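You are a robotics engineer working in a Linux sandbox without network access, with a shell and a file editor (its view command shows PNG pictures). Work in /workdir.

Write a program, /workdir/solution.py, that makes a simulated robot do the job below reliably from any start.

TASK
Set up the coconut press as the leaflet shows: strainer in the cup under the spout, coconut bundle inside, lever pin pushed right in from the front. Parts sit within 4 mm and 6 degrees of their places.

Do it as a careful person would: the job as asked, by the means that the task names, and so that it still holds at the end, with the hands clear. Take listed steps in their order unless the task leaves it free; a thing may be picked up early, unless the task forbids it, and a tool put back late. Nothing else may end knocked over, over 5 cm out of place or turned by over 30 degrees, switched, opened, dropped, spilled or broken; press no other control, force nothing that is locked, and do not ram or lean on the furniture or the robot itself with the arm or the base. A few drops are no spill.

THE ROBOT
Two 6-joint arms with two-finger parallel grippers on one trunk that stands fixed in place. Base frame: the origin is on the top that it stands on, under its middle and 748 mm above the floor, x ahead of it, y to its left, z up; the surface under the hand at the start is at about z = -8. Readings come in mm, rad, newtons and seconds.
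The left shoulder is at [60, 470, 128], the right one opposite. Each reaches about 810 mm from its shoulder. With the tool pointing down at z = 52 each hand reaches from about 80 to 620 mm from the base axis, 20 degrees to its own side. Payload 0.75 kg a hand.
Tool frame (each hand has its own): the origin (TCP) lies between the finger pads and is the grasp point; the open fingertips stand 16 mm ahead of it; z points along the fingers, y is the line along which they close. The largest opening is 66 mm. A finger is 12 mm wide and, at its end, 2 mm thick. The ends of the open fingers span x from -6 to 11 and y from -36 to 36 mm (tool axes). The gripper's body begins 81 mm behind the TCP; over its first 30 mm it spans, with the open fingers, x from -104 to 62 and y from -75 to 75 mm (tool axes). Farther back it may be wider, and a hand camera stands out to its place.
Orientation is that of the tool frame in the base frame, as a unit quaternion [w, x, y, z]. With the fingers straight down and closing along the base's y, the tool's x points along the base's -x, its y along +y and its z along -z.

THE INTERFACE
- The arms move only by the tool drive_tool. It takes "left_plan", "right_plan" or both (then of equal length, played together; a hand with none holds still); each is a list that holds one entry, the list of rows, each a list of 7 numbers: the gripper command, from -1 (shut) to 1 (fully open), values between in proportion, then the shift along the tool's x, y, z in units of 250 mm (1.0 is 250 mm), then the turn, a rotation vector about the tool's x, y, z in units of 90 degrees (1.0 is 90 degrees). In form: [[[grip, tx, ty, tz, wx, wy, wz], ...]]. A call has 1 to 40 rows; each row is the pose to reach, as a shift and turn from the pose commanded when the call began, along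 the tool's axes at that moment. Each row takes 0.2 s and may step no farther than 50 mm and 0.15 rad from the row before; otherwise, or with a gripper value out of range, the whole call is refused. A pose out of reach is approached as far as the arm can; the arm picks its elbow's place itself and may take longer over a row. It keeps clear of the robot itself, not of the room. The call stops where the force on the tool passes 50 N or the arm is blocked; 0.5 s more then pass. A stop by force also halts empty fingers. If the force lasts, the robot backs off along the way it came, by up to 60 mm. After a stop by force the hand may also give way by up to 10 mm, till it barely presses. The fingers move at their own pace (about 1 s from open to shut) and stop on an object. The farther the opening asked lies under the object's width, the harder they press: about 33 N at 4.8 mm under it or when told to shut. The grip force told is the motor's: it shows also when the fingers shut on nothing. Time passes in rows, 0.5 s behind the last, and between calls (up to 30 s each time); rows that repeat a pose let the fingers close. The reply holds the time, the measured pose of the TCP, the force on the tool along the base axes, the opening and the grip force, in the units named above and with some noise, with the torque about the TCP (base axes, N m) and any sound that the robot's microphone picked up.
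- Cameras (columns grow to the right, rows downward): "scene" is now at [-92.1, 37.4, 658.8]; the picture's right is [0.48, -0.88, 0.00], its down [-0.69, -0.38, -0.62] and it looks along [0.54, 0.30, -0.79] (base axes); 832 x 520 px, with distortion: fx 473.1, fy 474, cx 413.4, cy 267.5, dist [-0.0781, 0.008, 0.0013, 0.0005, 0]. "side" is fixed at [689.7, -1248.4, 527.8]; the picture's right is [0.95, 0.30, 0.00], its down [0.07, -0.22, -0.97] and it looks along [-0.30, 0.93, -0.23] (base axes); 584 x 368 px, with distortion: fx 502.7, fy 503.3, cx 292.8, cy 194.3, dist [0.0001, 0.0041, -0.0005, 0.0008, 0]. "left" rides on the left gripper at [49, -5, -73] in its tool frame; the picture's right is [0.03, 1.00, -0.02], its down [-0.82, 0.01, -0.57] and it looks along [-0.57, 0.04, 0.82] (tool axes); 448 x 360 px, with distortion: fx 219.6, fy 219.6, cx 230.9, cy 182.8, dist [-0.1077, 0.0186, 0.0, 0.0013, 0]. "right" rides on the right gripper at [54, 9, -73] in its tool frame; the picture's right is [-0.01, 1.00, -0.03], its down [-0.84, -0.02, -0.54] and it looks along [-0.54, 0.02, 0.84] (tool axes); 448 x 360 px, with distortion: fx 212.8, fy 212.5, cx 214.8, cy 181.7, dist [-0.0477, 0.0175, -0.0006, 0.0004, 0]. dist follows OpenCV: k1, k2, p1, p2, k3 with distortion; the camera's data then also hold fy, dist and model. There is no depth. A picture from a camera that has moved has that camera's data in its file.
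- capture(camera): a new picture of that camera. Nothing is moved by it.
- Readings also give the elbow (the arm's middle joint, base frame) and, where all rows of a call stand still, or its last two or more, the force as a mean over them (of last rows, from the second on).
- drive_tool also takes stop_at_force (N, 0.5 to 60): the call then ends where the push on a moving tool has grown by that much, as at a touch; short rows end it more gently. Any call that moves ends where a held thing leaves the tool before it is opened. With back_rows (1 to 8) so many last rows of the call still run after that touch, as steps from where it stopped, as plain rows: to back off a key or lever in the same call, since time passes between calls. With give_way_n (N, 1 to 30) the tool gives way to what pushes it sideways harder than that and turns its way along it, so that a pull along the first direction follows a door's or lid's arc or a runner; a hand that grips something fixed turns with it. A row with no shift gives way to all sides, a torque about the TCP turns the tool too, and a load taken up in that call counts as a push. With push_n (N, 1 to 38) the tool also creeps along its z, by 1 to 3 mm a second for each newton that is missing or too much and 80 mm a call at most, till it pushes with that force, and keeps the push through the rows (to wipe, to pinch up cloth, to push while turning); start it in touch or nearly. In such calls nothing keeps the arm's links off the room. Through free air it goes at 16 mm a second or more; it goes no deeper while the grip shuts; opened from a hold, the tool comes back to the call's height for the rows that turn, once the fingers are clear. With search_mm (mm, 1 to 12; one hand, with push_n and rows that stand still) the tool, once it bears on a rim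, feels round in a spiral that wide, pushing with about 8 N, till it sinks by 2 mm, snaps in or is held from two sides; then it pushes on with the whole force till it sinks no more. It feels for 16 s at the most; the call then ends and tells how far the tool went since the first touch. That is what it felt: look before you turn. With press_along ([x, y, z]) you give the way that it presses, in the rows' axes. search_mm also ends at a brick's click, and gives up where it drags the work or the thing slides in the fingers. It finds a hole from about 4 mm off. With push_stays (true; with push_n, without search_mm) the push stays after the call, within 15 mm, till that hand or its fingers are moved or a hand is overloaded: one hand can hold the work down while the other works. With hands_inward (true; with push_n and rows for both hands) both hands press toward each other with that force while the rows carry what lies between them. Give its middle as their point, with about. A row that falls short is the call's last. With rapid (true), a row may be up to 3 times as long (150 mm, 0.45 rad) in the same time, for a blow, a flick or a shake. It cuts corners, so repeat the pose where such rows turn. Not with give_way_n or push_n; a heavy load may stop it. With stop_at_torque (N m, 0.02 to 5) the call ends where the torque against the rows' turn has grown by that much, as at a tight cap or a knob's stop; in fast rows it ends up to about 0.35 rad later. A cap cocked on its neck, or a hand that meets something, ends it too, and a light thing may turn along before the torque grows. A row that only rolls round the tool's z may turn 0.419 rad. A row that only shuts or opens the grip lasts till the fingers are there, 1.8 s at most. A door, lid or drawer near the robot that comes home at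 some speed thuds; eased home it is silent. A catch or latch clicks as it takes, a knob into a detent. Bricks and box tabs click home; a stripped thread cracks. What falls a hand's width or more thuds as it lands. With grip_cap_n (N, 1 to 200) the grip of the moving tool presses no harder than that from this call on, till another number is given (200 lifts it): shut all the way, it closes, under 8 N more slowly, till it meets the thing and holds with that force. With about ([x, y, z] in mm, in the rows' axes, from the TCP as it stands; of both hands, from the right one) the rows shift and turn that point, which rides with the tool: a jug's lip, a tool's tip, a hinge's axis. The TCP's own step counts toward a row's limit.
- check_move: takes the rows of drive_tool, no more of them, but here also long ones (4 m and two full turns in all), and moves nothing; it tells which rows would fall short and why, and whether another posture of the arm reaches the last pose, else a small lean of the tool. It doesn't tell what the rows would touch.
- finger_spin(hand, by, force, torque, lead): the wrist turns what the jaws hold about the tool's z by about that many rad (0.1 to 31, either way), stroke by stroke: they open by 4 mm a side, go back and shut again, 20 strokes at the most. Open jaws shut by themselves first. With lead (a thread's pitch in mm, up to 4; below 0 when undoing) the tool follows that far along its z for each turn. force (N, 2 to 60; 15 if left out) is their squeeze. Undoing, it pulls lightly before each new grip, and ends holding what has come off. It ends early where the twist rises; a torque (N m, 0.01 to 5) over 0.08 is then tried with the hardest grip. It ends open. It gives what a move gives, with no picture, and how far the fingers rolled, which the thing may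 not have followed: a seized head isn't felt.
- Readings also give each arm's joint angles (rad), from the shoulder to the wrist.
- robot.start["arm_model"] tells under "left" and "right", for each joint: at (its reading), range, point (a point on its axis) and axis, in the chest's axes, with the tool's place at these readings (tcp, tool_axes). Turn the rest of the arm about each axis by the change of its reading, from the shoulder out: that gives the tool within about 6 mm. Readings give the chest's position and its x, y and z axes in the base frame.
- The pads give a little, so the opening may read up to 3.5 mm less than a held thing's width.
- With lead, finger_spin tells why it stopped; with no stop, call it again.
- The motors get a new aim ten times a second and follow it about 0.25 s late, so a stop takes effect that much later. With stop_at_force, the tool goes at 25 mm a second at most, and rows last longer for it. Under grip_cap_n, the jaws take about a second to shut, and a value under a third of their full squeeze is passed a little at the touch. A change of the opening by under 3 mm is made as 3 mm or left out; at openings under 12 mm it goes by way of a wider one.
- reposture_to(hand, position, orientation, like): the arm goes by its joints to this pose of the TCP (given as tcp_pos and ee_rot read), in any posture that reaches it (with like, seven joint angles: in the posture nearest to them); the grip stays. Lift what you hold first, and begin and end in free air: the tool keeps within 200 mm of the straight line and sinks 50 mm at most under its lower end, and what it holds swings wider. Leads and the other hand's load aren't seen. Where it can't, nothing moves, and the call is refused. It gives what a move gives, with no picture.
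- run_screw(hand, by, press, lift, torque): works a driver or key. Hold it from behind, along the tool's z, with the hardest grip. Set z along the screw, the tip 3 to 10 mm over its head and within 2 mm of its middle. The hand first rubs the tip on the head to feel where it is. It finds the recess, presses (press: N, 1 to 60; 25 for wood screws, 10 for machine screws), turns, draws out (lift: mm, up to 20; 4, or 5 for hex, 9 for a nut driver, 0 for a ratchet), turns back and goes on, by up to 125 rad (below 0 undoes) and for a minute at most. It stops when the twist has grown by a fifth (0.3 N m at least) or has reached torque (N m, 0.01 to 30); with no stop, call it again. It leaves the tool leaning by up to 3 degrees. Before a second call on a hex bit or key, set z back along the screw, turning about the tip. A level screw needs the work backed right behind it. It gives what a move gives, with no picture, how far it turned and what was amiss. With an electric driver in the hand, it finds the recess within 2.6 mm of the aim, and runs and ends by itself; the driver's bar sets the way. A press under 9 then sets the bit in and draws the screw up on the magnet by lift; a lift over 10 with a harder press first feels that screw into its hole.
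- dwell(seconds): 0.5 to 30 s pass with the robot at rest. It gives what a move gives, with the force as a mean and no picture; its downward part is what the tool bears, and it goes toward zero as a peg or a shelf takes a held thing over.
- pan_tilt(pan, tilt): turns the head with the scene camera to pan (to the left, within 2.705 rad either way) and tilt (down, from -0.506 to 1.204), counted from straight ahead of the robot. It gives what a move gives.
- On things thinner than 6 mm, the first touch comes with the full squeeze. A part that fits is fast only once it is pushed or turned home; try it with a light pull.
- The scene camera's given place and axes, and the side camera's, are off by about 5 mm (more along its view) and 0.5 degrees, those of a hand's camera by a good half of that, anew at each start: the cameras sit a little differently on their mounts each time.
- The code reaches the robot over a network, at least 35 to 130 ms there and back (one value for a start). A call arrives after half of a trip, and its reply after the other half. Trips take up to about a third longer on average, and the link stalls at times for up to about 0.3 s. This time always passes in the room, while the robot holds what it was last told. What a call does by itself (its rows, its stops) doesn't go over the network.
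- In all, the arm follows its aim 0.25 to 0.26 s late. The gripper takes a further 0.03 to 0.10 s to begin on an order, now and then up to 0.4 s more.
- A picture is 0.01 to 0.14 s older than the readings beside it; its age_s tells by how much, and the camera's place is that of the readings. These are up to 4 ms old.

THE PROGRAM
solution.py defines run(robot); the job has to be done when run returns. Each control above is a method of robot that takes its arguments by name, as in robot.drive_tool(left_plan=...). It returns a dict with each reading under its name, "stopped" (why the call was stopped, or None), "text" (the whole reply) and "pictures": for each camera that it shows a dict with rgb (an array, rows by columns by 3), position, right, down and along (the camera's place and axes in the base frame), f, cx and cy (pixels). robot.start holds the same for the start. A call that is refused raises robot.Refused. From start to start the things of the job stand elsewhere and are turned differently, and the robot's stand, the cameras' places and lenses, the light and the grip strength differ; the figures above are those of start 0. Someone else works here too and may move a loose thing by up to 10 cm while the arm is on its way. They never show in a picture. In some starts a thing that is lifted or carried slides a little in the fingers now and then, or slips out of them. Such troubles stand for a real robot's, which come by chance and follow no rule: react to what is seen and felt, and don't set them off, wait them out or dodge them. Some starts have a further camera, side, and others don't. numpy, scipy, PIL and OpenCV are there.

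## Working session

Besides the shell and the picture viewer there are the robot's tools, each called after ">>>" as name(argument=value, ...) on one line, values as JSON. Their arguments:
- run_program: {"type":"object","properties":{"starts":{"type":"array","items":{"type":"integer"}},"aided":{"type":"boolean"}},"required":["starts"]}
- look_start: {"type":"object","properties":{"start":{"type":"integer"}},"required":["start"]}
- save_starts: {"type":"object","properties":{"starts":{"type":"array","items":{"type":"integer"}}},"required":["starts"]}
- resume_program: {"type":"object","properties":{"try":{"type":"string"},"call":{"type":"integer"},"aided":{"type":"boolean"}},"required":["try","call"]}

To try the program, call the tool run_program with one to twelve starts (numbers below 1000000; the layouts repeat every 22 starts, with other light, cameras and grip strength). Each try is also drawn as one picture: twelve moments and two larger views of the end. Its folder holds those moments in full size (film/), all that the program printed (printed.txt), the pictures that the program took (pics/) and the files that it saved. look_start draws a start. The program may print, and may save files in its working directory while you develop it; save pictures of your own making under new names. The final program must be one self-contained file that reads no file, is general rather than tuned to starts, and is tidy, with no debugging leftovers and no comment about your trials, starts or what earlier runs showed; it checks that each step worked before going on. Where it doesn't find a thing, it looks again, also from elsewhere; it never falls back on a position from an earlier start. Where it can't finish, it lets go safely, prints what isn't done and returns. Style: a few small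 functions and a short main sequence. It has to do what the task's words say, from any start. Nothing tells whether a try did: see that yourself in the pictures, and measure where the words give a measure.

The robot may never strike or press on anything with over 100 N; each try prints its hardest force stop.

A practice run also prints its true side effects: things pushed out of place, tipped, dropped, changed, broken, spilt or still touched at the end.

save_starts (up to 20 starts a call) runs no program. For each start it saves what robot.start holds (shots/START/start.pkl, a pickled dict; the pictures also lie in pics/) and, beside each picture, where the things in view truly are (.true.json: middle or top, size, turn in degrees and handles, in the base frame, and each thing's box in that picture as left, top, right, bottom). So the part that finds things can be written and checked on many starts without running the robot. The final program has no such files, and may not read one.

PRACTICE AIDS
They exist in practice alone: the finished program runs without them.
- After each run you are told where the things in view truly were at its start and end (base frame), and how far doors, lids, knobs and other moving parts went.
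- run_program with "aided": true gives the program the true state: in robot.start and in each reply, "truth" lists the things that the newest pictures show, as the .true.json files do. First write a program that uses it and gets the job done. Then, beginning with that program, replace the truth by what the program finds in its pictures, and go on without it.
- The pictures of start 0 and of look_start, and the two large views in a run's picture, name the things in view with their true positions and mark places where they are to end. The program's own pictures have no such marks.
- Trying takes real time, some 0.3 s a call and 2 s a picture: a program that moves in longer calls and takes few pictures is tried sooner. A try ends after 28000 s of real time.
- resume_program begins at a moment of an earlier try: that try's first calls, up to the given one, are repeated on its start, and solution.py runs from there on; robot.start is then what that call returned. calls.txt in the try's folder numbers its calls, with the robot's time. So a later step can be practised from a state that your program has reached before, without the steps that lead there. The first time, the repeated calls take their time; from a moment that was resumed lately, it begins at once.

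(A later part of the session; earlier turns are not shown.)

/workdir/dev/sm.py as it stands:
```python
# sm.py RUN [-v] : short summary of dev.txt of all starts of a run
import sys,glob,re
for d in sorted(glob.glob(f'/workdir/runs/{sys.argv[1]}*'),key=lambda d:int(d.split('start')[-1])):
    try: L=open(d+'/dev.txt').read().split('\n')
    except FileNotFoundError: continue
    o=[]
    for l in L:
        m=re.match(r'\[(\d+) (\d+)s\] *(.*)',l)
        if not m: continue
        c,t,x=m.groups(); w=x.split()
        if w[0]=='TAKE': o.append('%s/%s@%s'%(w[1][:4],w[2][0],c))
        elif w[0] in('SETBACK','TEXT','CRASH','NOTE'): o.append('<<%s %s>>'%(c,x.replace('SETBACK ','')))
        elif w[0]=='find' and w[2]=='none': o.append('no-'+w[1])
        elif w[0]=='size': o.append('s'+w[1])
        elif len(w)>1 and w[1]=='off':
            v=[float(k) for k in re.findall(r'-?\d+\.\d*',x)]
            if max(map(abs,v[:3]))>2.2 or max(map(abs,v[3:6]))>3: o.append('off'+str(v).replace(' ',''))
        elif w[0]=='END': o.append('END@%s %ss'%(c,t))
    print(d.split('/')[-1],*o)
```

>>> run_program(starts=[1,2,3,4,6,7])

```text
start 1: the program ran to its end; ended at 715 s after 471 calls; force stops 0; side effects: none; picture: runs/018_start1/film.png
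truly, at the start (base frame, mm): milk cup middle [118.0, 324.0, 17.0], turned 44.0 degrees; milk strainer middle [215.0, 410.0, 6.0], turned -67.0 degrees; spouted pan middle [327.0, 410.0, 5.0], turned -100.0 degrees; drain disc middle [463.0, 511.0, 0.0], turned -84.0 degrees; pierced sleeve middle [368.0, 304.0, 30.0], turned 173.0 degrees; coconut bundle middle [328.0, -55.0, 13.0], turned -74.0 degrees; plunger middle [411.0, 99.0, 21.0], turned -83.0 degrees; press lever middle [210.0, 107.0, 8.0], turned -85.0 degrees; pivot pin middle [336.0, -136.0, 3.0], turned -99.0 degrees; powder drawer middle [277.0, -393.0, 16.0], turned -79.0 degrees; washing-up liquid middle [435.0, -269.0, 95.0], turned 175.0 degrees; copper hopper middle [450.0, -375.0, 24.0], turned -48.0 degrees; clamp plate middle [468.0, -504.0, 9.0], turned -86.0 degrees; plate rest middle [468.0, -504.0, 0.0], turned -86.0 degrees; wing nut middle [339.0, -261.0, 4.0], turned -135.0 degrees; spacer middle [186.0, -263.0, 7.0], turned -106.0 degrees
truly, at the end (base frame, mm): milk cup middle [291.0, 231.0, 39.0], turned 63.0 degrees; milk strainer middle [291.0, 230.0, 62.0], turned -123.0 degrees; spouted pan middle [296.0, 156.0, 94.0], turned -86.0 degrees; drain disc middle [297.0, 136.0, 93.0], turned -122.0 degrees; pierced sleeve middle [295.0, 135.0, 123.0], turned 106.0 degrees; coconut bundle middle [292.0, 134.0, 118.0], turned 151.0 degrees; plunger middle [296.0, 134.0, 164.0], turned -78.0 degrees; press lever middle [298.0, 157.0, 205.0], turned -86.0 degrees; pivot pin middle [297.0, 38.0, 205.0], turned -86.0 degrees; drip plate middle [301.0, 670.0, 2.0], turned -107.0 degrees; powder drawer middle [277.0, -393.0, 16.0], turned -79.0 degrees; woven tray middle [109.0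, 712.0, 6.0], turned -83.0 degrees; coffee cup middle [273.0, 822.0, 27.0], turned -51.0 degrees; clamp plate middle [468.0, -504.0, 9.0], turned -86.0 degrees; copper hopper middle [450.0, -375.0, 24.0], turned -48.0 degrees; plate rest middle [468.0, -504.0, 0.0], turned -86.0 degrees

start 2: the program ran to its end; ended at 861 s after 582 calls; force stops 0; side effects: none; picture: runs/018_start2/film.png
truly, at the start (base frame, mm): milk cup middle [323.0, 382.0, 18.0], turned -126.0 degrees; milk strainer middle [272.0, 479.0, 7.0], turned -103.0 degrees; spouted pan middle [84.0, 235.0, 6.0], turned 89.0 degrees; drain disc middle [447.0, 583.0, 1.0], turned -52.0 degrees; pierced sleeve middle [431.0, 369.0, 31.0], turned 98.0 degrees; coconut bundle middle [122.0, -4.0, 14.0], turned -111.0 degrees; plunger middle [467.0, 164.0, 22.0], turned 113.0 degrees; press lever middle [197.0, 200.0, 9.0], turned -99.0 degrees; pivot pin middle [450.0, 39.0, 4.0], turned -74.0 degrees; clamp plate middle [395.0, -509.0, 11.0], turned -77.0 degrees; plate rest middle [395.0, -509.0, 1.0], turned -77.0 degrees; washing-up liquid middle [567.0, 471.0, 96.0], turned -38.0 degrees; picture leaflet middle [572.0, -523.0, 123.0], turned -93.0 degrees; powder drawer middle [177.0, -320.0, 19.0], turned -90.0 degrees; wing nut middle [299.0, -243.0, 6.0], turned -151.0 degrees; copper hopper middle [446.0, -254.0, 26.0], turned -150.0 degrees
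truly, at the end (base frame, mm): milk cup middle [336.0, 268.0, 39.0], turned 141.0 degrees; milk strainer middle [336.0, 268.0, 63.0], turned -168.0 degrees; spouted pan middle [331.0, 193.0, 95.0], turned -90.0 degrees; drain disc middle [331.0, 173.0, 94.0], turned -91.0 degrees; pierced sleeve middle [330.0, 173.0, 124.0], turned 25.0 degrees; coconut bundle middle [330.0, 174.0, 119.0], turned -159.0 degrees; plunger middle [330.0, 173.0, 165.0], turned 110.0 degrees; press lever middle [332.0, 195.0, 205.0], turned -93.0 degrees; pivot pin middle [317.0, 77.0, 205.0], turned -94.0 degrees; clamp plate middle [395.0, -509.0, 11.0], turned -77.0 degrees; plate rest middle [395.0, -509.0, 1.0], turned -77.0 degrees; woven tray middle [241.0, 819.0, 7.0], turned -142.0 degrees; powder drawer middle [177.0, -320.0, 19.0], turned -90.0 degrees; drip plate middle [450.0, 749.0, 3.0], turned -124.0 degrees; picture leaflet middle [572.0, -523.0, 123.0], turned -93.0 degrees; coffee cup middle [420.0, 866.0, 27.0], turned -60.0 degrees

start 3: the program ran to its end; ended at 689 s after 450 calls; force stops 4, the hardest at 58 N; side effects: none; picture: runs/018_start3/film.png
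truly, at the start (base frame, mm): milk cup middle [122.0, 306.0, 24.0], turned -101.0 degrees; milk strainer middle [263.0, 414.0, 11.0], turned -76.0 degrees; spouted pan middle [360.0, 432.0, 10.0], turned -91.0 degrees; drain disc middle [367.0, 559.0, 5.0], turned -30.0 degrees; pierced sleeve middle [496.0, 414.0, 38.0], turned -147.0 degrees; coconut bundle middle [306.0, -78.0, 20.0], turned -101.0 degrees; plunger middle [83.0, 82.0, 28.0], turned -122.0 degrees; press lever middle [255.0, 187.0, 14.0], turned -97.0 degrees; pivot pin middle [373.0, -21.0, 9.0], turned -95.0 degrees; clamp plate middle [364.0, -486.0, 14.0], turned -115.0 degrees; plate rest middle [364.0, -486.0, 5.0], turned -115.0 degrees; powder drawer middle [252.0, -344.0, 22.0], turned -124.0 degrees; picture leaflet middle [546.0, -540.0, 137.0], turned -96.0 degrees; copper hopper middle [402.0, -266.0, 26.0], turned -91.0 degrees; wing nut middle [291.0, -246.0, 9.0], turned -145.0 degrees; spacer middle [169.0, -272.0, 13.0], turned -41.0 degrees
truly, at the end (base frame, mm): milk cup middle [347.0, 269.0, 47.0], turned -77.0 degrees; milk strainer middle [348.0, 268.0, 72.0], turned -128.0 degrees; spouted pan middle [339.0, 189.0, 107.0], turned -96.0 degrees; drain disc middle [337.0, 167.0, 106.0], turned -38.0 degrees; pierced sleeve middle [337.0, 167.0, 139.0], turned -154.0 degrees; coconut bundle middle [334.0, 170.0, 133.0], turned -139.0 degrees; plunger middle [338.0, 168.0, 183.0], turned -172.0 degrees; press lever middle [255.0, 187.0, 14.0], turned -97.0 degrees; pivot pin middle [373.0, -21.0, 9.0], turned -95.0 degrees; clamp plate middle [364.0, -486.0, 14.0], turned -115.0 degrees; plate rest middle [364.0, -486.0, 5.0], turned -115.0 degrees; woven tray middle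 [252.0, 779.0, 11.0], turned -96.0 degrees; powder drawer middle [252.0, -344.0, 22.0], turned -124.0 degrees; picture leaflet middle [546.0, -540.0, 137.0], turned -96.0 degrees; drip plate middle [454.0, 701.0, 7.0], turned -129.0 degrees; spacer middle [169.0, -272.0, 13.0], turned -41.0 degrees

start 4: the program ran to its end; ended at 192 s after 122 calls; force stops 0; side effects: none; picture: runs/018_start4/film.png
truly, at the start (base frame, mm): milk cup middle [168.0, 338.0, 22.0], turned -88.0 degrees; milk strainer middle [324.0, 493.0, 10.0], turned -126.0 degrees; spouted pan middle [334.0, 382.0, 9.0], turned -105.0 degrees; drain disc middle [451.0, 93.0, 4.0], turned 77.0 degrees; pierced sleeve middle [437.0, 217.0, 35.0], turned -128.0 degrees; coconut bundle middle [290.0, -64.0, 18.0], turned -78.0 degrees; plunger middle [470.0, 400.0, 25.0], turned 71.0 degrees; press lever middle [245.0, 149.0, 12.0], turned -95.0 degrees; pivot pin middle [368.0, -99.0, 7.0], turned -92.0 degrees; powder drawer middle [249.0, -379.0, 22.0], turned -77.0 degrees; clamp plate middle [423.0, -562.0, 14.0], turned -111.0 degrees; plate rest middle [423.0, -562.0, 4.0], turned -111.0 degrees; copper hopper middle [468.0, -325.0, 25.0], turned -110.0 degrees; spacer middle [171.0, -297.0, 13.0], turned -138.0 degrees; spacer middle [274.0, -239.0, 13.0], turned -133.0 degrees; picture leaflet middle [601.0, -552.0, 128.0], turned -91.0 degrees
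truly, at the end (base frame, mm): milk cup middle [168.0, 338.0, 22.0], turned -88.0 degrees; milk strainer middle [324.0, 493.0, 10.0], turned -126.0 degrees; spouted pan middle [334.0, 382.0, 9.0], turned -105.0 degrees; drain disc middle [451.0, 93.0, 4.0], turned 77.0 degrees; pierced sleeve middle [437.0, 217.0, 35.0], turned -128.0 degrees; coconut bundle middle [290.0, -64.0, 18.0], turned -78.0 degrees; plunger middle [470.0, 400.0, 25.0], turned 71.0 degrees; press lever middle [245.0, 149.0, 12.0], turned -95.0 degrees; pivot pin middle [368.0, -99.0, 7.0], turned -92.0 degrees; powder drawer middle [249.0, -379.0, 22.0], turned -77.0 degrees; woven tray middle [192.0, 736.0, 11.0], turned -91.0 degrees; clamp plate middle [423.0, -562.0, 14.0], turned -111.0 degrees; plate rest middle [423.0, -562.0, 4.0], turned -111.0 degrees; drip plate middle [426.0, 685.0, 6.0], turned -55.0 degrees; coffee cup middle [393.0, 818.0, 34.0], turned -80.0 degrees; spacer middle [171.0, -297.0, 13.0], turned -138.0 degrees

start 6: the program ran to its end; ended at 674 s after 392 calls; force stops 0; side effects: none; picture: runs/018_start6/film.png
truly, at the start (base frame, mm): milk cup middle [165.0, 252.0, 22.0], turned -112.0 degrees; milk strainer middle [261.0, 474.0, 11.0], turned -78.0 degrees; spouted pan middle [396.0, 400.0, 10.0], turned -129.0 degrees; drain disc middle [230.0, 353.0, 6.0], turned 70.0 degrees; pierced sleeve middle [600.0, 476.0, 35.0], turned -6.0 degrees; coconut bundle middle [312.0, -119.0, 19.0], turned -125.0 degrees; plunger middle [456.0, 67.0, 26.0], turned -162.0 degrees; press lever middle [239.0, 144.0, 13.0], turned -93.0 degrees; pivot pin middle [409.0, -53.0, 9.0], turned -71.0 degrees; powder drawer middle [243.0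, -362.0, 22.0], turned -46.0 degrees; clamp plate middle [443.0, -486.0, 16.0], turned -87.0 degrees; plate rest middle [443.0, -486.0, 6.0], turned -87.0 degrees; copper hopper middle [450.0, -302.0, 28.0], turned -76.0 degrees; wing nut middle [297.0, -255.0, 11.0], turned -96.0 degrees; picture leaflet middle [595.0, -569.0, 133.0], turned -95.0 degrees; spacer middle [195.0, -254.0, 15.0], turned -62.0 degrees
truly, at the end (base frame, mm): milk cup middle [382.0, 224.0, 43.0], turned 153.0 degrees; milk strainer middle [382.0, 224.0, 65.0], turned -128.0 degrees; spouted pan middle [374.0, 152.0, 96.0], turned -95.0 degrees; drain disc middle [372.0, 132.0, 95.0], turned 22.0 degrees; pierced sleeve middle [372.0, 131.0, 124.0], turned -29.0 degrees; coconut bundle middle [371.0, 128.0, 119.0], turned 22.0 degrees; plunger middle [456.0, 67.0, 26.0], turned -162.0 degrees; press lever middle [239.0, 144.0, 13.0], turned -93.0 degrees; pivot pin middle [409.0, -53.0, 9.0], turned -71.0 degrees; powder drawer middle [243.0, -362.0, 22.0], turned -46.0 degrees; woven tray middle [293.0, 791.0, 12.0], turned -77.0 degrees; clamp plate middle [443.0, -486.0, 16.0], turned -87.0 degrees; plate rest middle [443.0, -486.0, 6.0], turned -87.0 degrees; drip plate middle [475.0, 655.0, 7.0], turned -91.0 degrees; copper hopper middle [450.0, -302.0, 28.0], turned -76.0 degrees; wing nut middle [297.0, -255.0, 11.0], turned -96.0 degrees

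start 7: the program ran to its end; ended at 766 s after 522 calls; force stops 1, the hardest at 51 N; side effects: none; picture: runs/018_start7/film.png
truly, at the start (base frame, mm): milk cup middle [252.0, 308.0, 14.0], turned -103.0 degrees; milk strainer middle [170.0, 367.0, 2.0], turned -140.0 degrees; spouted pan middle [376.0, 394.0, 1.0], turned -96.0 degrees; drain disc middle [382.0, 275.0, -4.0], turned -44.0 degrees; pierced sleeve middle [515.0, 457.0, 27.0], turned -30.0 degrees; coconut bundle middle [172.0, -86.0, 10.0], turned -98.0 degrees; plunger middle [346.0, -113.0, 17.0], turned 101.0 degrees; press lever middle [275.0, 115.0, 4.0], turned -93.0 degrees; pivot pin middle [455.0, -145.0, 0.0], turned -72.0 degrees; powder drawer middle [253.0, -409.0, 14.0], turned -112.0 degrees; copper hopper middle [432.0, -425.0, 20.0], turned -55.0 degrees; clamp plate middle [416.0, -566.0, 7.0], turned -96.0 degrees; plate rest middle [416.0, -566.0, -3.0], turned -96.0 degrees; wing nut middle [283.0, -304.0, 1.0], turned -136.0 degrees; wing nut middle [359.0, -281.0, 1.0], turned -89.0 degrees; picture leaflet middle [570.0, -614.0, 120.0], turned -96.0 degrees
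truly, at the end (base frame, mm): milk cup middle [374.0, 187.0, 35.0], turned 161.0 degrees; milk strainer middle [375.0, 187.0, 58.0], turned -161.0 degrees; spouted pan middle [367.0, 115.0, 89.0], turned -97.0 degrees; drain disc middle [365.0, 95.0, 88.0], turned -20.0 degrees; pierced sleeve middle [365.0, 95.0, 119.0], turned -34.0 degrees; coconut bundle middle [363.0, 98.0, 113.0], turned -15.0 degrees; plunger middle [366.0, 95.0, 159.0], turned -84.0 degrees; press lever middle [275.0, 115.0, 4.0], turned -93.0 degrees; pivot pin middle [455.0, -145.0, 0.0], turned -72.0 degrees; woven tray middle [288.0, 719.0, 3.0], turned -99.0 degrees; powder drawer middle [253.0, -409.0, 14.0], turned -112.0 degrees; clamp plate middle [416.0, -566.0, 7.0], turned -96.0 degrees; copper hopper middle [432.0, -425.0, 20.0], turned -55.0 degrees; plate rest middle [416.0, -566.0, -3.0], turned -96.0 degrees; wing nut middle [283.0, -304.0, 1.0], turned -136.0 degrees; drip plate middle [478.0, 655.0, -2.0], turned -81.0 degrees
```

```bash
cd /workdir; python dev/sm.py 018
```

```text
018_start1 s0.965 cup/l@35 stra/l@76 pan/l@111 disc/l@149 slee/l@182 bund/r@221 bund/l@262 off[2.3,-3.1,-0.0,0.0,-0.8,-0.0] plun/l@314 leve/l@353 pin/r@399 <<452 the pin is not where it should be>> no-pin END@471 98s
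018_start2 s0.965 cup/l@36 stra/l@73 <<76 the strainer is not where it should be>> stra/l@93 pan/l@129 <<145 TEXT stopped in row 7 (left hand): the held thing left the tool; the commanded pose is now the measured one>> <<145 the left arm was stopped: stopped in row 7 (left hand): the held thing left the tool; the commanded pose is now the measured one>> <<152 the pan is not in the fingers>> pan/l@168 disc/l@208 slee/l@253 bund/l@294 plun/l@340 leve/l@391 pin/r@442 <<476 the fingers don't get round the pin>> pin/r@493 pin/l@527 END@582 105s
018_start3 s1.046 cup/l@35 stra/l@75 pan/l@110 disc/l@144 slee/l@175 bund/l@218 off[-1.7,-3.6,0.0,-0.0,-1.4,0.0] plun/l@268 leve/l@307 <<322 TEXT stops so far: 1, the hardest at 52 N>> <<322 TEXT stopped in row 2 (left hand): the force on the tool passed its limit at 52 N (the readings are from after the stop); the commanded pose is now the measured one>> <<322 the left arm was stopped: stopped in row 2 (left hand): the force on the tool passed its limit at 52 N (the readings are from after the stop); the commanded pose is now the measured one>> leve/l@322 <<323 TEXT stops so far: 1, the hardest at 52 N>> <<324 TEXT stops so far: 1, the hardest at 52 N>> <<326 TEXT stops so far: 1, the hardest at 52 N>> <<327 TEXT stops so far: 1, the hardest at 52 N>> <<328 TEXT stops so far: 1, the hardest at 52 N>> <<329 TEXT stops so far: 1, the hardest at 52 N>> <<330 TEXT stops so far: 1, the hardest at 52 N>> <<331 TEXT stops so far: 1, the hardest at 52 N>> <<332 TEXT stops so far: 1, the hardest at 52 N>> <<334 TEXT stops so far: 1, the hardest at 52 N>> <<335 TEXT stops so far: 1, the hardest at 52 N>> <<336 TEXT stops so far: 1, the hardest at 52 N>> <<337 TEXT stops so far: 1, the hardest at 52 N>> <<338 TEXT stops so far: 1, the hardest at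 52 N>> <<339 TEXT stops so far: 1, the hardest at 52 N>> <<340 TEXT stops so far: 1, the hardest at 52 N>> <<341 TEXT stops so far: 2, the hardest at 57 N>> <<341 TEXT stopped in row 2 (left hand): the force on the tool passed its limit at 57 N (the readings are from after the stop); the commanded pose is now the measured one>> <<341 the left arm was stopped: stopped in row 2 (left hand): the force on the tool passed its limit at 57 N (the readings are from after the stop); the commanded pose is now the measured one>> leve/l@341 <<342 TEXT stops so far: 2, the hardest at 57 N>> <<343 TEXT stops so far: 2, the hardest at 57 N>> <<345 TEXT stops so far: 2, the hardest at 57 N>> <<346 TEXT stops so far: 2, the hardest at 57 N>> <<347 TEXT stops so far: 2, the hardest at 57 N>> <<348 TEXT stops so far: 2, the hardest at 57 N>> <<349 TEXT stops so far: 2, the hardest at 57 N>> <<350 TEXT stops so far: 2, the hardest at 57 N>> <<352 TEXT stops so far: 2, the hardest at 57 N>> <<353 TEXT stops so far: 2, the hardest at 57 N>> <<354 TEXT stops so far: 2, the hardest at 57 N>> <<355 TEXT stops so far: 2, the hardest at 57 N>> <<356 TEXT stops so far: 2, the hardest at 57 N>> <<357 TEXT stops so far: 2, the hardest at 57 N>> <<358 TEXT stops so far: 3, the hardest at 58 N>> <<358 TEXT stopped in row 2 (left hand): the force on the tool passed its limit at 58 N (the readings are from after the stop); the commanded pose is now the measured one>> <<358 the left arm was stopped: stopped in row 2 (left hand): the force on the tool passed its limit at 58 N (the readings are from after the stop); the commanded pose is now the measured one>> leve/l@358 <<359 TEXT stops so far: 3, the hardest at 58 N>> <<360 TEXT stops so far: 3, the hardest at 58 N>> <<362 TEXT stops so far: 3, the hardest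 at 58 N>> <<363 TEXT stops so far: 3, the hardest at 58 N>> <<364 TEXT stops so far: 3, the hardest at 58 N>> <<365 TEXT stops so far: 3, the hardest at 58 N>> <<366 TEXT stops so far: 3, the hardest at 58 N>> <<367 TEXT stops so far: 3, the hardest at 58 N>> <<369 TEXT stops so far: 3, the hardest at 58 N>> <<370 TEXT stops so far: 3, the hardest at 58 N>> <<371 TEXT stops so far: 3, the hardest at 58 N>> <<372 TEXT stops so far: 3, the hardest at 58 N>> <<373 TEXT stops so far: 3, the hardest at 58 N>> <<374 TEXT stops so far: 3, the hardest at 58 N>> <<375 TEXT stops so far: 4, the hardest at 58 N>> <<375 TEXT stopped in row 2 (left hand): the force on the tool passed its limit at 55 N (the readings are from after the stop); the commanded pose is now the measured one>> <<375 the left arm was stopped: stopped in row 2 (left hand): the force on the tool passed its limit at 55 N (the readings are from after the stop); the commanded pose is now the measured one>> leve/l@375 <<376 TEXT stops so far: 4, the hardest at 58 N>> <<377 TEXT stops so far: 4, the hardest at 58 N>> <<379 TEXT stops so far: 4, the hardest at 58 N>> <<380 TEXT stops so far: 4, the hardest at 58 N>> <<381 TEXT stops so far: 4, the hardest at 58 N>> <<382 TEXT stops so far: 4, the hardest at 58 N>> <<384 TEXT stops so far: 4, the hardest at 58 N>> <<385 TEXT stops so far: 4, the hardest at 58 N>> <<386 TEXT stops so far: 4, the hardest at 58 N>> <<387 TEXT stops so far: 4, the hardest at 58 N>> <<388 TEXT stops so far: 4, the hardest at 58 N>> <<389 TEXT stops so far: 4, the hardest at 58 N>> <<390 TEXT stops so far: 4, the hardest at 58 N>> <<391 TEXT stops so far: 4, the hardest at 58 N>> <<392 TEXT stops so far: 4, the hardest at 58 N>> <<393 TEXT stops so far: 4, the hardest at 58 N>> <<394 TEXT stops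 so far: 4, the hardest at 58 N>> <<395 TEXT stops so far: 4, the hardest at 58 N>> <<396 TEXT stops so far: 4, the hardest at 58 N>> <<396 the fingers don't get round the lever>> <<397 TEXT stops so far: 4, the hardest at 58 N>> <<398 TEXT stops so far: 4, the hardest at 58 N>> <<399 TEXT stops so far: 4, the hardest at 58 N>> <<401 TEXT stops so far: 4, the hardest at 58 N>> <<402 TEXT stops so far: 4, the hardest at 58 N>> <<403 TEXT stops so far: 4, the hardest at 58 N>> <<405 TEXT stops so far: 4, the hardest at 58 N>> <<406 TEXT stops so far: 4, the hardest at 58 N>> <<408 TEXT stops so far: 4, the hardest at 58 N>> <<409 TEXT stops so far: 4, the hardest at 58 N>> leve/l@412 <<413 TEXT stops so far: 4, the hardest at 58 N>> <<414 TEXT stops so far: 4, the hardest at 58 N>> <<416 TEXT stops so far: 4, the hardest at 58 N>> <<417 TEXT stops so far: 4, the hardest at 58 N>> <<418 TEXT stops so far: 4, the hardest at 58 N>> <<420 TEXT stops so far: 4, the hardest at 58 N>> <<421 TEXT stops so far: 4, the hardest at 58 N>> <<422 TEXT stops so far: 4, the hardest at 58 N>> <<423 TEXT stops so far: 4, the hardest at 58 N>> <<424 TEXT stops so far: 4, the hardest at 58 N>> <<425 TEXT stops so far: 4, the hardest at 58 N>> <<426 TEXT stops so far: 4, the hardest at 58 N>> <<427 TEXT stops so far: 4, the hardest at 58 N>> <<428 TEXT stops so far: 4, the hardest at 58 N>> <<429 TEXT stops so far: 4, the hardest at 58 N>> <<430 TEXT stops so far: 4, the hardest at 58 N>> <<431 TEXT stops so far: 4, the hardest at 58 N>> <<432 TEXT stops so far: 4, the hardest at 58 N>> <<433 TEXT stops so far: 4, the hardest at 58 N>> <<433 the fingers don't get round the lever>> <<434 TEXT stops so far: 4, the hardest at 58 N>> <<435 TEXT stops so far: 4, the hardest at 58 N>> <<437 TEXT stops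 so far: 4, the hardest at 58 N>> <<438 TEXT stops so far: 4, the hardest at 58 N>> <<440 TEXT stops so far: 4, the hardest at 58 N>> <<441 TEXT stops so far: 4, the hardest at 58 N>> <<442 TEXT stops so far: 4, the hardest at 58 N>> <<444 TEXT stops so far: 4, the hardest at 58 N>> <<445 TEXT stops so far: 4, the hardest at 58 N>> <<449 TEXT stops so far: 4, the hardest at 58 N>> <<450 TEXT stops so far: 4, the hardest at 58 N>> END@450 94s
018_start4 s0.988 cup/l@35 <<45 the left arm was stopped: out of reach>> cup/l@45 <<59 the left arm was stopped: out of reach>> cup/l@59 <<69 the left arm was stopped: out of reach>> cup/l@69 <<79 the left arm was stopped: out of reach>> cup/l@79 <<90 the left arm was stopped: out of reach>> cup/l@90 <<100 the left arm was stopped: out of reach>> cup/l@100 <<110 the left arm was stopped: out of reach>> cup/l@110 <<120 the left arm was stopped: out of reach>> END@122 45s
018_start6 s0.926 cup/l@35 stra/l@73 pan/l@114 disc/l@154 slee/l@192 bund/r@228 bund/l@268 <<277 the bundle is not where it should be>> bund/l@295 <<304 the bundle is not where it should be>> bund/l@322 <<336 the bundle is not where it should be>> bund/l@354 off[2.9,-0.7,-0.0,-0.0,-0.1,0.0] END@392 90s
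018_start7 s0.956 cup/l@35 stra/l@74 pan/l@116 disc/l@151 slee/l@191 bund/l@236 plun/r@282 plun/l@325 leve/l@368 <<383 TEXT stops so far: 1, the hardest at 51 N>> <<383 TEXT stopped in row 2 (left hand): the force on the tool passed its limit at 51 N (the readings are from after the stop); the commanded pose is now the measured one>> <<383 the left arm was stopped: stopped in row 2 (left hand): the force on the tool passed its limit at 51 N (the readings are from after the stop); the commanded pose is now the measured one>> leve/l@383 <<384 TEXT stops so far: 1, the hardest at 51 N>> <<385 TEXT stops so far: 1, the hardest at 51 N>> <<387 TEXT stops so far: 1, the hardest at 51 N>> <<388 TEXT stops so far: 1, the hardest at 51 N>> <<389 TEXT stops so far: 1, the hardest at 51 N>> <<390 TEXT stops so far: 1, the hardest at 51 N>> <<391 TEXT stops so far: 1, the hardest at 51 N>> <<392 TEXT stops so far: 1, the hardest at 51 N>> <<393 TEXT stops so far: 1, the hardest at 51 N>> <<395 TEXT stops so far: 1, the hardest at 51 N>> <<396 TEXT stops so far: 1, the hardest at 51 N>> <<397 TEXT stops so far: 1, the hardest at 51 N>> <<398 TEXT stops so far: 1, the hardest at 51 N>> <<399 TEXT stops so far: 1, the hardest at 51 N>> <<400 TEXT stops so far: 1, the hardest at 51 N>> <<401 TEXT stops so far: 1, the hardest at 51 N>> <<402 TEXT stops so far: 1, the hardest at 51 N>> <<403 TEXT stops so far: 1, the hardest at 51 N>> <<404 TEXT stops so far: 1, the hardest at 51 N>> <<405 TEXT stops so far: 1, the hardest at 51 N>> <<406 TEXT stops so far: 1, the hardest at 51 N>> <<407 TEXT stops so far: 1, the hardest at 51 N>> <<408 TEXT stops so far: 1, the hardest at 51 N>> <<408 the fingers don't get round the lever>> <<409 TEXT stops so far: 1, the hardest at 51 N>> <<410 TEXT stops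 so far: 1, the hardest at 51 N>> <<412 TEXT stops so far: 1, the hardest at 51 N>> <<413 TEXT stops so far: 1, the hardest at 51 N>> <<414 TEXT stops so far: 1, the hardest at 51 N>> <<416 TEXT stops so far: 1, the hardest at 51 N>> <<417 TEXT stops so far: 1, the hardest at 51 N>> <<418 TEXT stops so far: 1, the hardest at 51 N>> <<420 TEXT stops so far: 1, the hardest at 51 N>> <<421 TEXT stops so far: 1, the hardest at 51 N>> <<422 TEXT stops so far: 1, the hardest at 51 N>> leve/l@425 <<426 TEXT stops so far: 1, the hardest at 51 N>> <<427 TEXT stops so far: 1, the hardest at 51 N>> <<429 TEXT stops so far: 1, the hardest at 51 N>> <<430 TEXT stops so far: 1, the hardest at 51 N>> <<432 TEXT stops so far: 1, the hardest at 51 N>> <<433 TEXT stops so far: 1, the hardest at 51 N>> <<434 TEXT stops so far: 1, the hardest at 51 N>> <<435 TEXT stops so far: 1, the hardest at 51 N>> <<436 TEXT stops so far: 1, the hardest at 51 N>> <<437 TEXT stops so far: 1, the hardest at 51 N>> <<438 TEXT stops so far: 1, the hardest at 51 N>> <<439 TEXT stops so far: 1, the hardest at 51 N>> <<440 TEXT stops so far: 1, the hardest at 51 N>> <<441 TEXT stops so far: 1, the hardest at 51 N>> <<442 TEXT stops so far: 1, the hardest at 51 N>> <<443 TEXT stops so far: 1, the hardest at 51 N>> <<444 TEXT stops so far: 1, the hardest at 51 N>> <<445 TEXT stops so far: 1, the hardest at 51 N>> <<445 the fingers don't get round the lever>> <<446 TEXT stops so far: 1, the hardest at 51 N>> <<447 TEXT stops so far: 1, the hardest at 51 N>> <<448 TEXT stops so far: 1, the hardest at 51 N>> <<450 TEXT stops so far: 1, the hardest at 51 N>> <<451 TEXT stops so far: 1, the hardest at 51 N>> <<452 TEXT stops so far: 1, the hardest at 51 N>> <<454 TEXT stops so far: 1, the hardest at 51 N>> <<455 TEXT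 stops so far: 1, the hardest at 51 N>> <<457 TEXT stops so far: 1, the hardest at 51 N>> <<458 TEXT stops so far: 1, the hardest at 51 N>> leve/l@461 <<462 TEXT stops so far: 1, the hardest at 51 N>> <<463 TEXT stops so far: 1, the hardest at 51 N>> <<465 TEXT stops so far: 1, the hardest at 51 N>> <<466 TEXT stops so far: 1, the hardest at 51 N>> <<467 TEXT stops so far: 1, the hardest at 51 N>> <<468 TEXT stops so far: 1, the hardest at 51 N>> <<470 TEXT stops so far: 1, the hardest at 51 N>> <<471 TEXT stops so far: 1, the hardest at 51 N>> <<472 TEXT stops so far: 1, the hardest at 51 N>> <<473 TEXT stops so far: 1, the hardest at 51 N>> <<474 TEXT stops so far: 1, the hardest at 51 N>> <<475 TEXT stops so far: 1, the hardest at 51 N>> <<476 TEXT stops so far: 1, the hardest at 51 N>> <<477 TEXT stops so far: 1, the hardest at 51 N>> <<478 TEXT stops so far: 1, the hardest at 51 N>> <<479 TEXT stops so far: 1, the hardest at 51 N>> <<480 TEXT stops so far: 1, the hardest at 51 N>> <<481 TEXT stops so far: 1, the hardest at 51 N>> <<482 TEXT stops so far: 1, the hardest at 51 N>> <<482 the fingers don't get round the lever>> <<483 TEXT stops so far: 1, the hardest at 51 N>> <<484 TEXT stops so far: 1, the hardest at 51 N>> <<486 TEXT stops so far: 1, the hardest at 51 N>> <<487 TEXT stops so far: 1, the hardest at 51 N>> <<488 TEXT stops so far: 1, the hardest at 51 N>> <<490 TEXT stops so far: 1, the hardest at 51 N>> <<491 TEXT stops so far: 1, the hardest at 51 N>> <<492 TEXT stops so far: 1, the hardest at 51 N>> <<494 TEXT stops so far: 1, the hardest at 51 N>> <<495 TEXT stops so far: 1, the hardest at 51 N>> <<496 TEXT stops so far: 1, the hardest at 51 N>> leve/l@499 <<500 TEXT stops so far: 1, the hardest at 51 N>> <<501 TEXT stops so far: 1, the hardest at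 51 N>> <<503 TEXT stops so far: 1, the hardest at 51 N>> <<504 TEXT stops so far: 1, the hardest at 51 N>> <<505 TEXT stops so far: 1, the hardest at 51 N>> <<506 TEXT stops so far: 1, the hardest at 51 N>> <<508 TEXT stops so far: 1, the hardest at 51 N>> <<509 TEXT stops so far: 1, the hardest at 51 N>> <<510 TEXT stops so far: 1, the hardest at 51 N>> <<511 TEXT stops so far: 1, the hardest at 51 N>> <<512 TEXT stops so far: 1, the hardest at 51 N>> <<513 TEXT stops so far: 1, the hardest at 51 N>> <<514 TEXT stops so far: 1, the hardest at 51 N>> <<515 TEXT stops so far: 1, the hardest at 51 N>> <<516 TEXT stops so far: 1, the hardest at 51 N>> <<517 TEXT stops so far: 1, the hardest at 51 N>> <<518 TEXT stops so far: 1, the hardest at 51 N>> <<519 TEXT stops so far: 1, the hardest at 51 N>> <<520 TEXT stops so far: 1, the hardest at 51 N>> <<520 the fingers don't get round the lever>> <<521 TEXT stops so far: 1, the hardest at 51 N>> <<522 TEXT stops so far: 1, the hardest at 51 N>> END@522 98s
```

```bash
cd /workdir && ls -la . src dev runs | head -150 && wc -l src/*.py
```

```text
.:
total 120
drwxr-xr-x  9 agent agent  4096 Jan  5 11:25 .
drwxr-xr-x 22 root  root   4096 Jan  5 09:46 ..
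drwxr-xr-x  2 agent agent  4096 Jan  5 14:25 __pycache__
drwxr-xr-x  2 agent agent  4096 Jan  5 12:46 dev
drwxr-xr-x  2 agent agent  4096 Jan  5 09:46 pics
drwxr-xr-x 40 agent agent  4096 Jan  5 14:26 runs
drwxr-xr-x 41 agent agent  4096 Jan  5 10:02 shots
-rw-r--r--  1 agent agent 75934 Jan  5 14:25 solution.py
drwxr-xr-x  2 agent agent  4096 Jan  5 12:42 src
drwxr-xr-x  3 agent agent  4096 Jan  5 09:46 start0

dev:
total 39940
drwxr-xr-x 2 agent agent     4096 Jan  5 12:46 .
drwxr-xr-x 9 agent agent     4096 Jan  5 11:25 ..
-rwxr-xr-x 1 agent agent      319 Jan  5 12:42 build.sh
-rw-r--r-- 1 agent agent     1432 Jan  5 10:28 design.py
-rw-r--r-- 1 agent agent     6147 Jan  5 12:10 dims.py
-rw-r--r-- 1 agent agent     2461 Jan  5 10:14 errfit.py
-rw-r--r-- 1 agent agent      792 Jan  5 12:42 f1.py
-rw-r--r-- 1 agent agent     1805 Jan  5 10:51 fing.py
-rw-r--r-- 1 agent agent    21676 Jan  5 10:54 fit.pkl
-rw-r--r-- 1 agent agent     1594 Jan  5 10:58 fr.py
-rw-r--r-- 1 agent agent     5573 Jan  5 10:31 g1.pkl
-rw-r--r-- 1 agent agent     1058 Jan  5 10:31 g1.py
-rw-r--r-- 1 agent agent      688 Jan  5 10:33 g2.py
-rw-r--r-- 1 agent agent   149840 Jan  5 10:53 g3.pkl
-rw-r--r-- 1 agent agent      583 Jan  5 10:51 g3.py
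-rw-r--r-- 1 agent agent     1245 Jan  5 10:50 g4.py
-rw-r--r-- 1 agent agent     5351 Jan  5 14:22 hook.py
-rw-r--r-- 1 agent agent     4283 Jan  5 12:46 load.py
-rw-r--r-- 1 agent agent     1731 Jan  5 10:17 m1.py
-rw-r--r-- 1 agent agent     1965 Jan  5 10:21 m2.py
-rw-r--r-- 1 agent agent     1433 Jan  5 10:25 m3.py
-rw-r--r-- 1 agent agent     1703 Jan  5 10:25 m4.py
-rw-r--r-- 1 agent agent     3624 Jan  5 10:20 measure.py
-rw-r--r-- 1 agent agent     1024 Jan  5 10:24 press.pkl
-rw-r--r-- 1 agent agent     1076 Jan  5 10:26 press2.pkl
-rw-r--r-- 1 agent agent     1848 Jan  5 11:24 servo_sim.py
-rw-r--r-- 1 agent agent     4764 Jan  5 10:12 sfm.py
-rw-r--r-- 1 agent agent 40552282 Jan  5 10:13 sfm0.pkl
-rw-r--r-- 1 agent agent      988 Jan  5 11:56 sm.py
-rw-r--r-- 1 agent agent      639 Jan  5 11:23 t.py
-rw-r--r-- 1 agent agent     1596 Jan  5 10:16 tri.py
-rw-r--r-- 1 agent agent      476 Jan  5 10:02 truth.py
-rw-r--r-- 1 agent agent      586 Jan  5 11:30 vf.py
-rw-r--r-- 1 agent agent      991 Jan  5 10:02 x1.py
-rw-r--r-- 1 agent agent     1379 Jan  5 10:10 x2.py
-rw-r--r-- 1 agent agent     2867 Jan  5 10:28 x3.py
-rw-r--r-- 1 agent agent     1455 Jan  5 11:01 x4.py
-rw-r--r-- 1 agent agent      896 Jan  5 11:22 x5.py
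-rw-r--r-- 1 agent agent     2452 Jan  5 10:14 xlib.py

runs:
total 160
drwxr-xr-x 40 agent agent 4096 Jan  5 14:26 .
drwxr-xr-x  9 agent agent 4096 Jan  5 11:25 ..
drwxr-xr-x  3 agent agent 4096 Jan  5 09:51 002_start8
drwxr-xr-x  4 agent agent 4096 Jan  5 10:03 004_start0
drwxr-xr-x  4 agent agent 4096 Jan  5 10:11 005_start0
drwxr-xr-x  4 agent agent 4096 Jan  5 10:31 006_start3
drwxr-xr-x  4 agent agent 4096 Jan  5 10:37 007_start0
drwxr-xr-x  4 agent agent 4096 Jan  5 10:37 007_start1
drwxr-xr-x  4 agent agent 4096 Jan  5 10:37 007_start10
drwxr-xr-x  4 agent agent 4096 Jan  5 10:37 007_start11
drwxr-xr-x  4 agent agent 4096 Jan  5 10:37 007_start12
drwxr-xr-x  4 agent agent 4096 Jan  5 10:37 007_start2
drwxr-xr-x  4 agent agent 4096 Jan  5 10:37 007_start27
drwxr-xr-x  4 agent agent 4096 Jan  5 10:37 007_start4
drwxr-xr-x  4 agent agent 4096 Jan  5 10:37 007_start6
drwxr-xr-x  4 agent agent 4096 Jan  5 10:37 007_start7
drwxr-xr-x  4 agent agent 4096 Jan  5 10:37 007_start8
drwxr-xr-x  4 agent agent 4096 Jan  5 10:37 007_start9
drwxr-xr-x  4 agent agent 4096 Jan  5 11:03 008_start0
drwxr-xr-x  4 agent agent 4096 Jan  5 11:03 008_start11
drwxr-xr-x  4 agent agent 4096 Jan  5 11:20 009_start11
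drwxr-xr-x  4 agent agent 4096 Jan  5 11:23 010_start0
drwxr-xr-x  4 agent agent 4096 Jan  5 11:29 011_start0
drwxr-xr-x  4 agent agent 4096 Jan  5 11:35 012_start0
drwxr-xr-x  4 agent agent 4096 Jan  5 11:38 013_start0
drwxr-xr-x  4 agent agent 4096 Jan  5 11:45 014_start0
drwxr-xr-x  4 agent agent 4096 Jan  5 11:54 015_start0
drwxr-xr-x  4 agent agent 4096 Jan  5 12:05 016_start1
drwxr-xr-x  4 agent agent 4096 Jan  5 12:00 016_start2
drwxr-xr-x  4 agent agent 4096 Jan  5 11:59 016_start3
drwxr-xr-x  4 agent agent 4096 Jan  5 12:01 016_start4
drwxr-xr-x  4 agent agent 4096 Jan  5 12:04 016_start6
drwxr-xr-x  4 agent agent 4096 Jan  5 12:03 016_start7
drwxr-xr-x  4 agent agent 4096 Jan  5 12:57 017_start3
drwxr-xr-x  4 agent agent 4096 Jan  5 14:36 018_start1
drwxr-xr-x  4 agent agent 4096 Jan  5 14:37 018_start2
drwxr-xr-x  4 agent agent 4096 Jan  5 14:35 018_start3
drwxr-xr-x  4 agent agent 4096 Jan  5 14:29 018_start4
drwxr-xr-x  4 agent agent 4096 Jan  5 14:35 018_start6
drwxr-xr-x  4 agent agent 4096 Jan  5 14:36 018_start7

src:
total 96
drwxr-xr-x 2 agent agent 4096 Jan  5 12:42 .
drwxr-xr-x 9 agent agent 4096 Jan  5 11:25 ..
-rw-r--r-- 1 agent agent 6530 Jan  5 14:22 a_geometry.py
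-rw-r--r-- 1 agent agent 3888 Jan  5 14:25 b_things.py
-rw-r--r-- 1 agent agent 3005 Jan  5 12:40 c_arm.py
-rw-r--r-- 1 agent agent 9901 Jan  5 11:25 d_views.py
-rw-r--r-- 1 agent agent 3551 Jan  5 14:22 e_fit.py
-rw-r--r-- 1 agent agent 9332 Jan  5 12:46 f_find.py
-rw-r--r-- 1 agent agent 5301 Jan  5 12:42 g_hand.py
-rw-r--r-- 1 agent agent 6043 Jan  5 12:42 h_plan.py
-rw-r--r-- 1 agent agent 9584 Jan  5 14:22 i_bench.py
-rw-r--r-- 1 agent agent 7299 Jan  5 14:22 j_task.py
-rw-r--r-- 1 agent agent 6149 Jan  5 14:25 k_job.py
  160 src/a_geometry.py
   72 src/b_things.py
   63 src/c_arm.py
  185 src/d_views.py
   62 src/e_fit.py
  163 src/f_find.py
  126 src/g_hand.py
  113 src/h_plan.py
  202 src/i_bench.py
  152 src/j_task.py
  159 src/k_job.py
 1457 total
```

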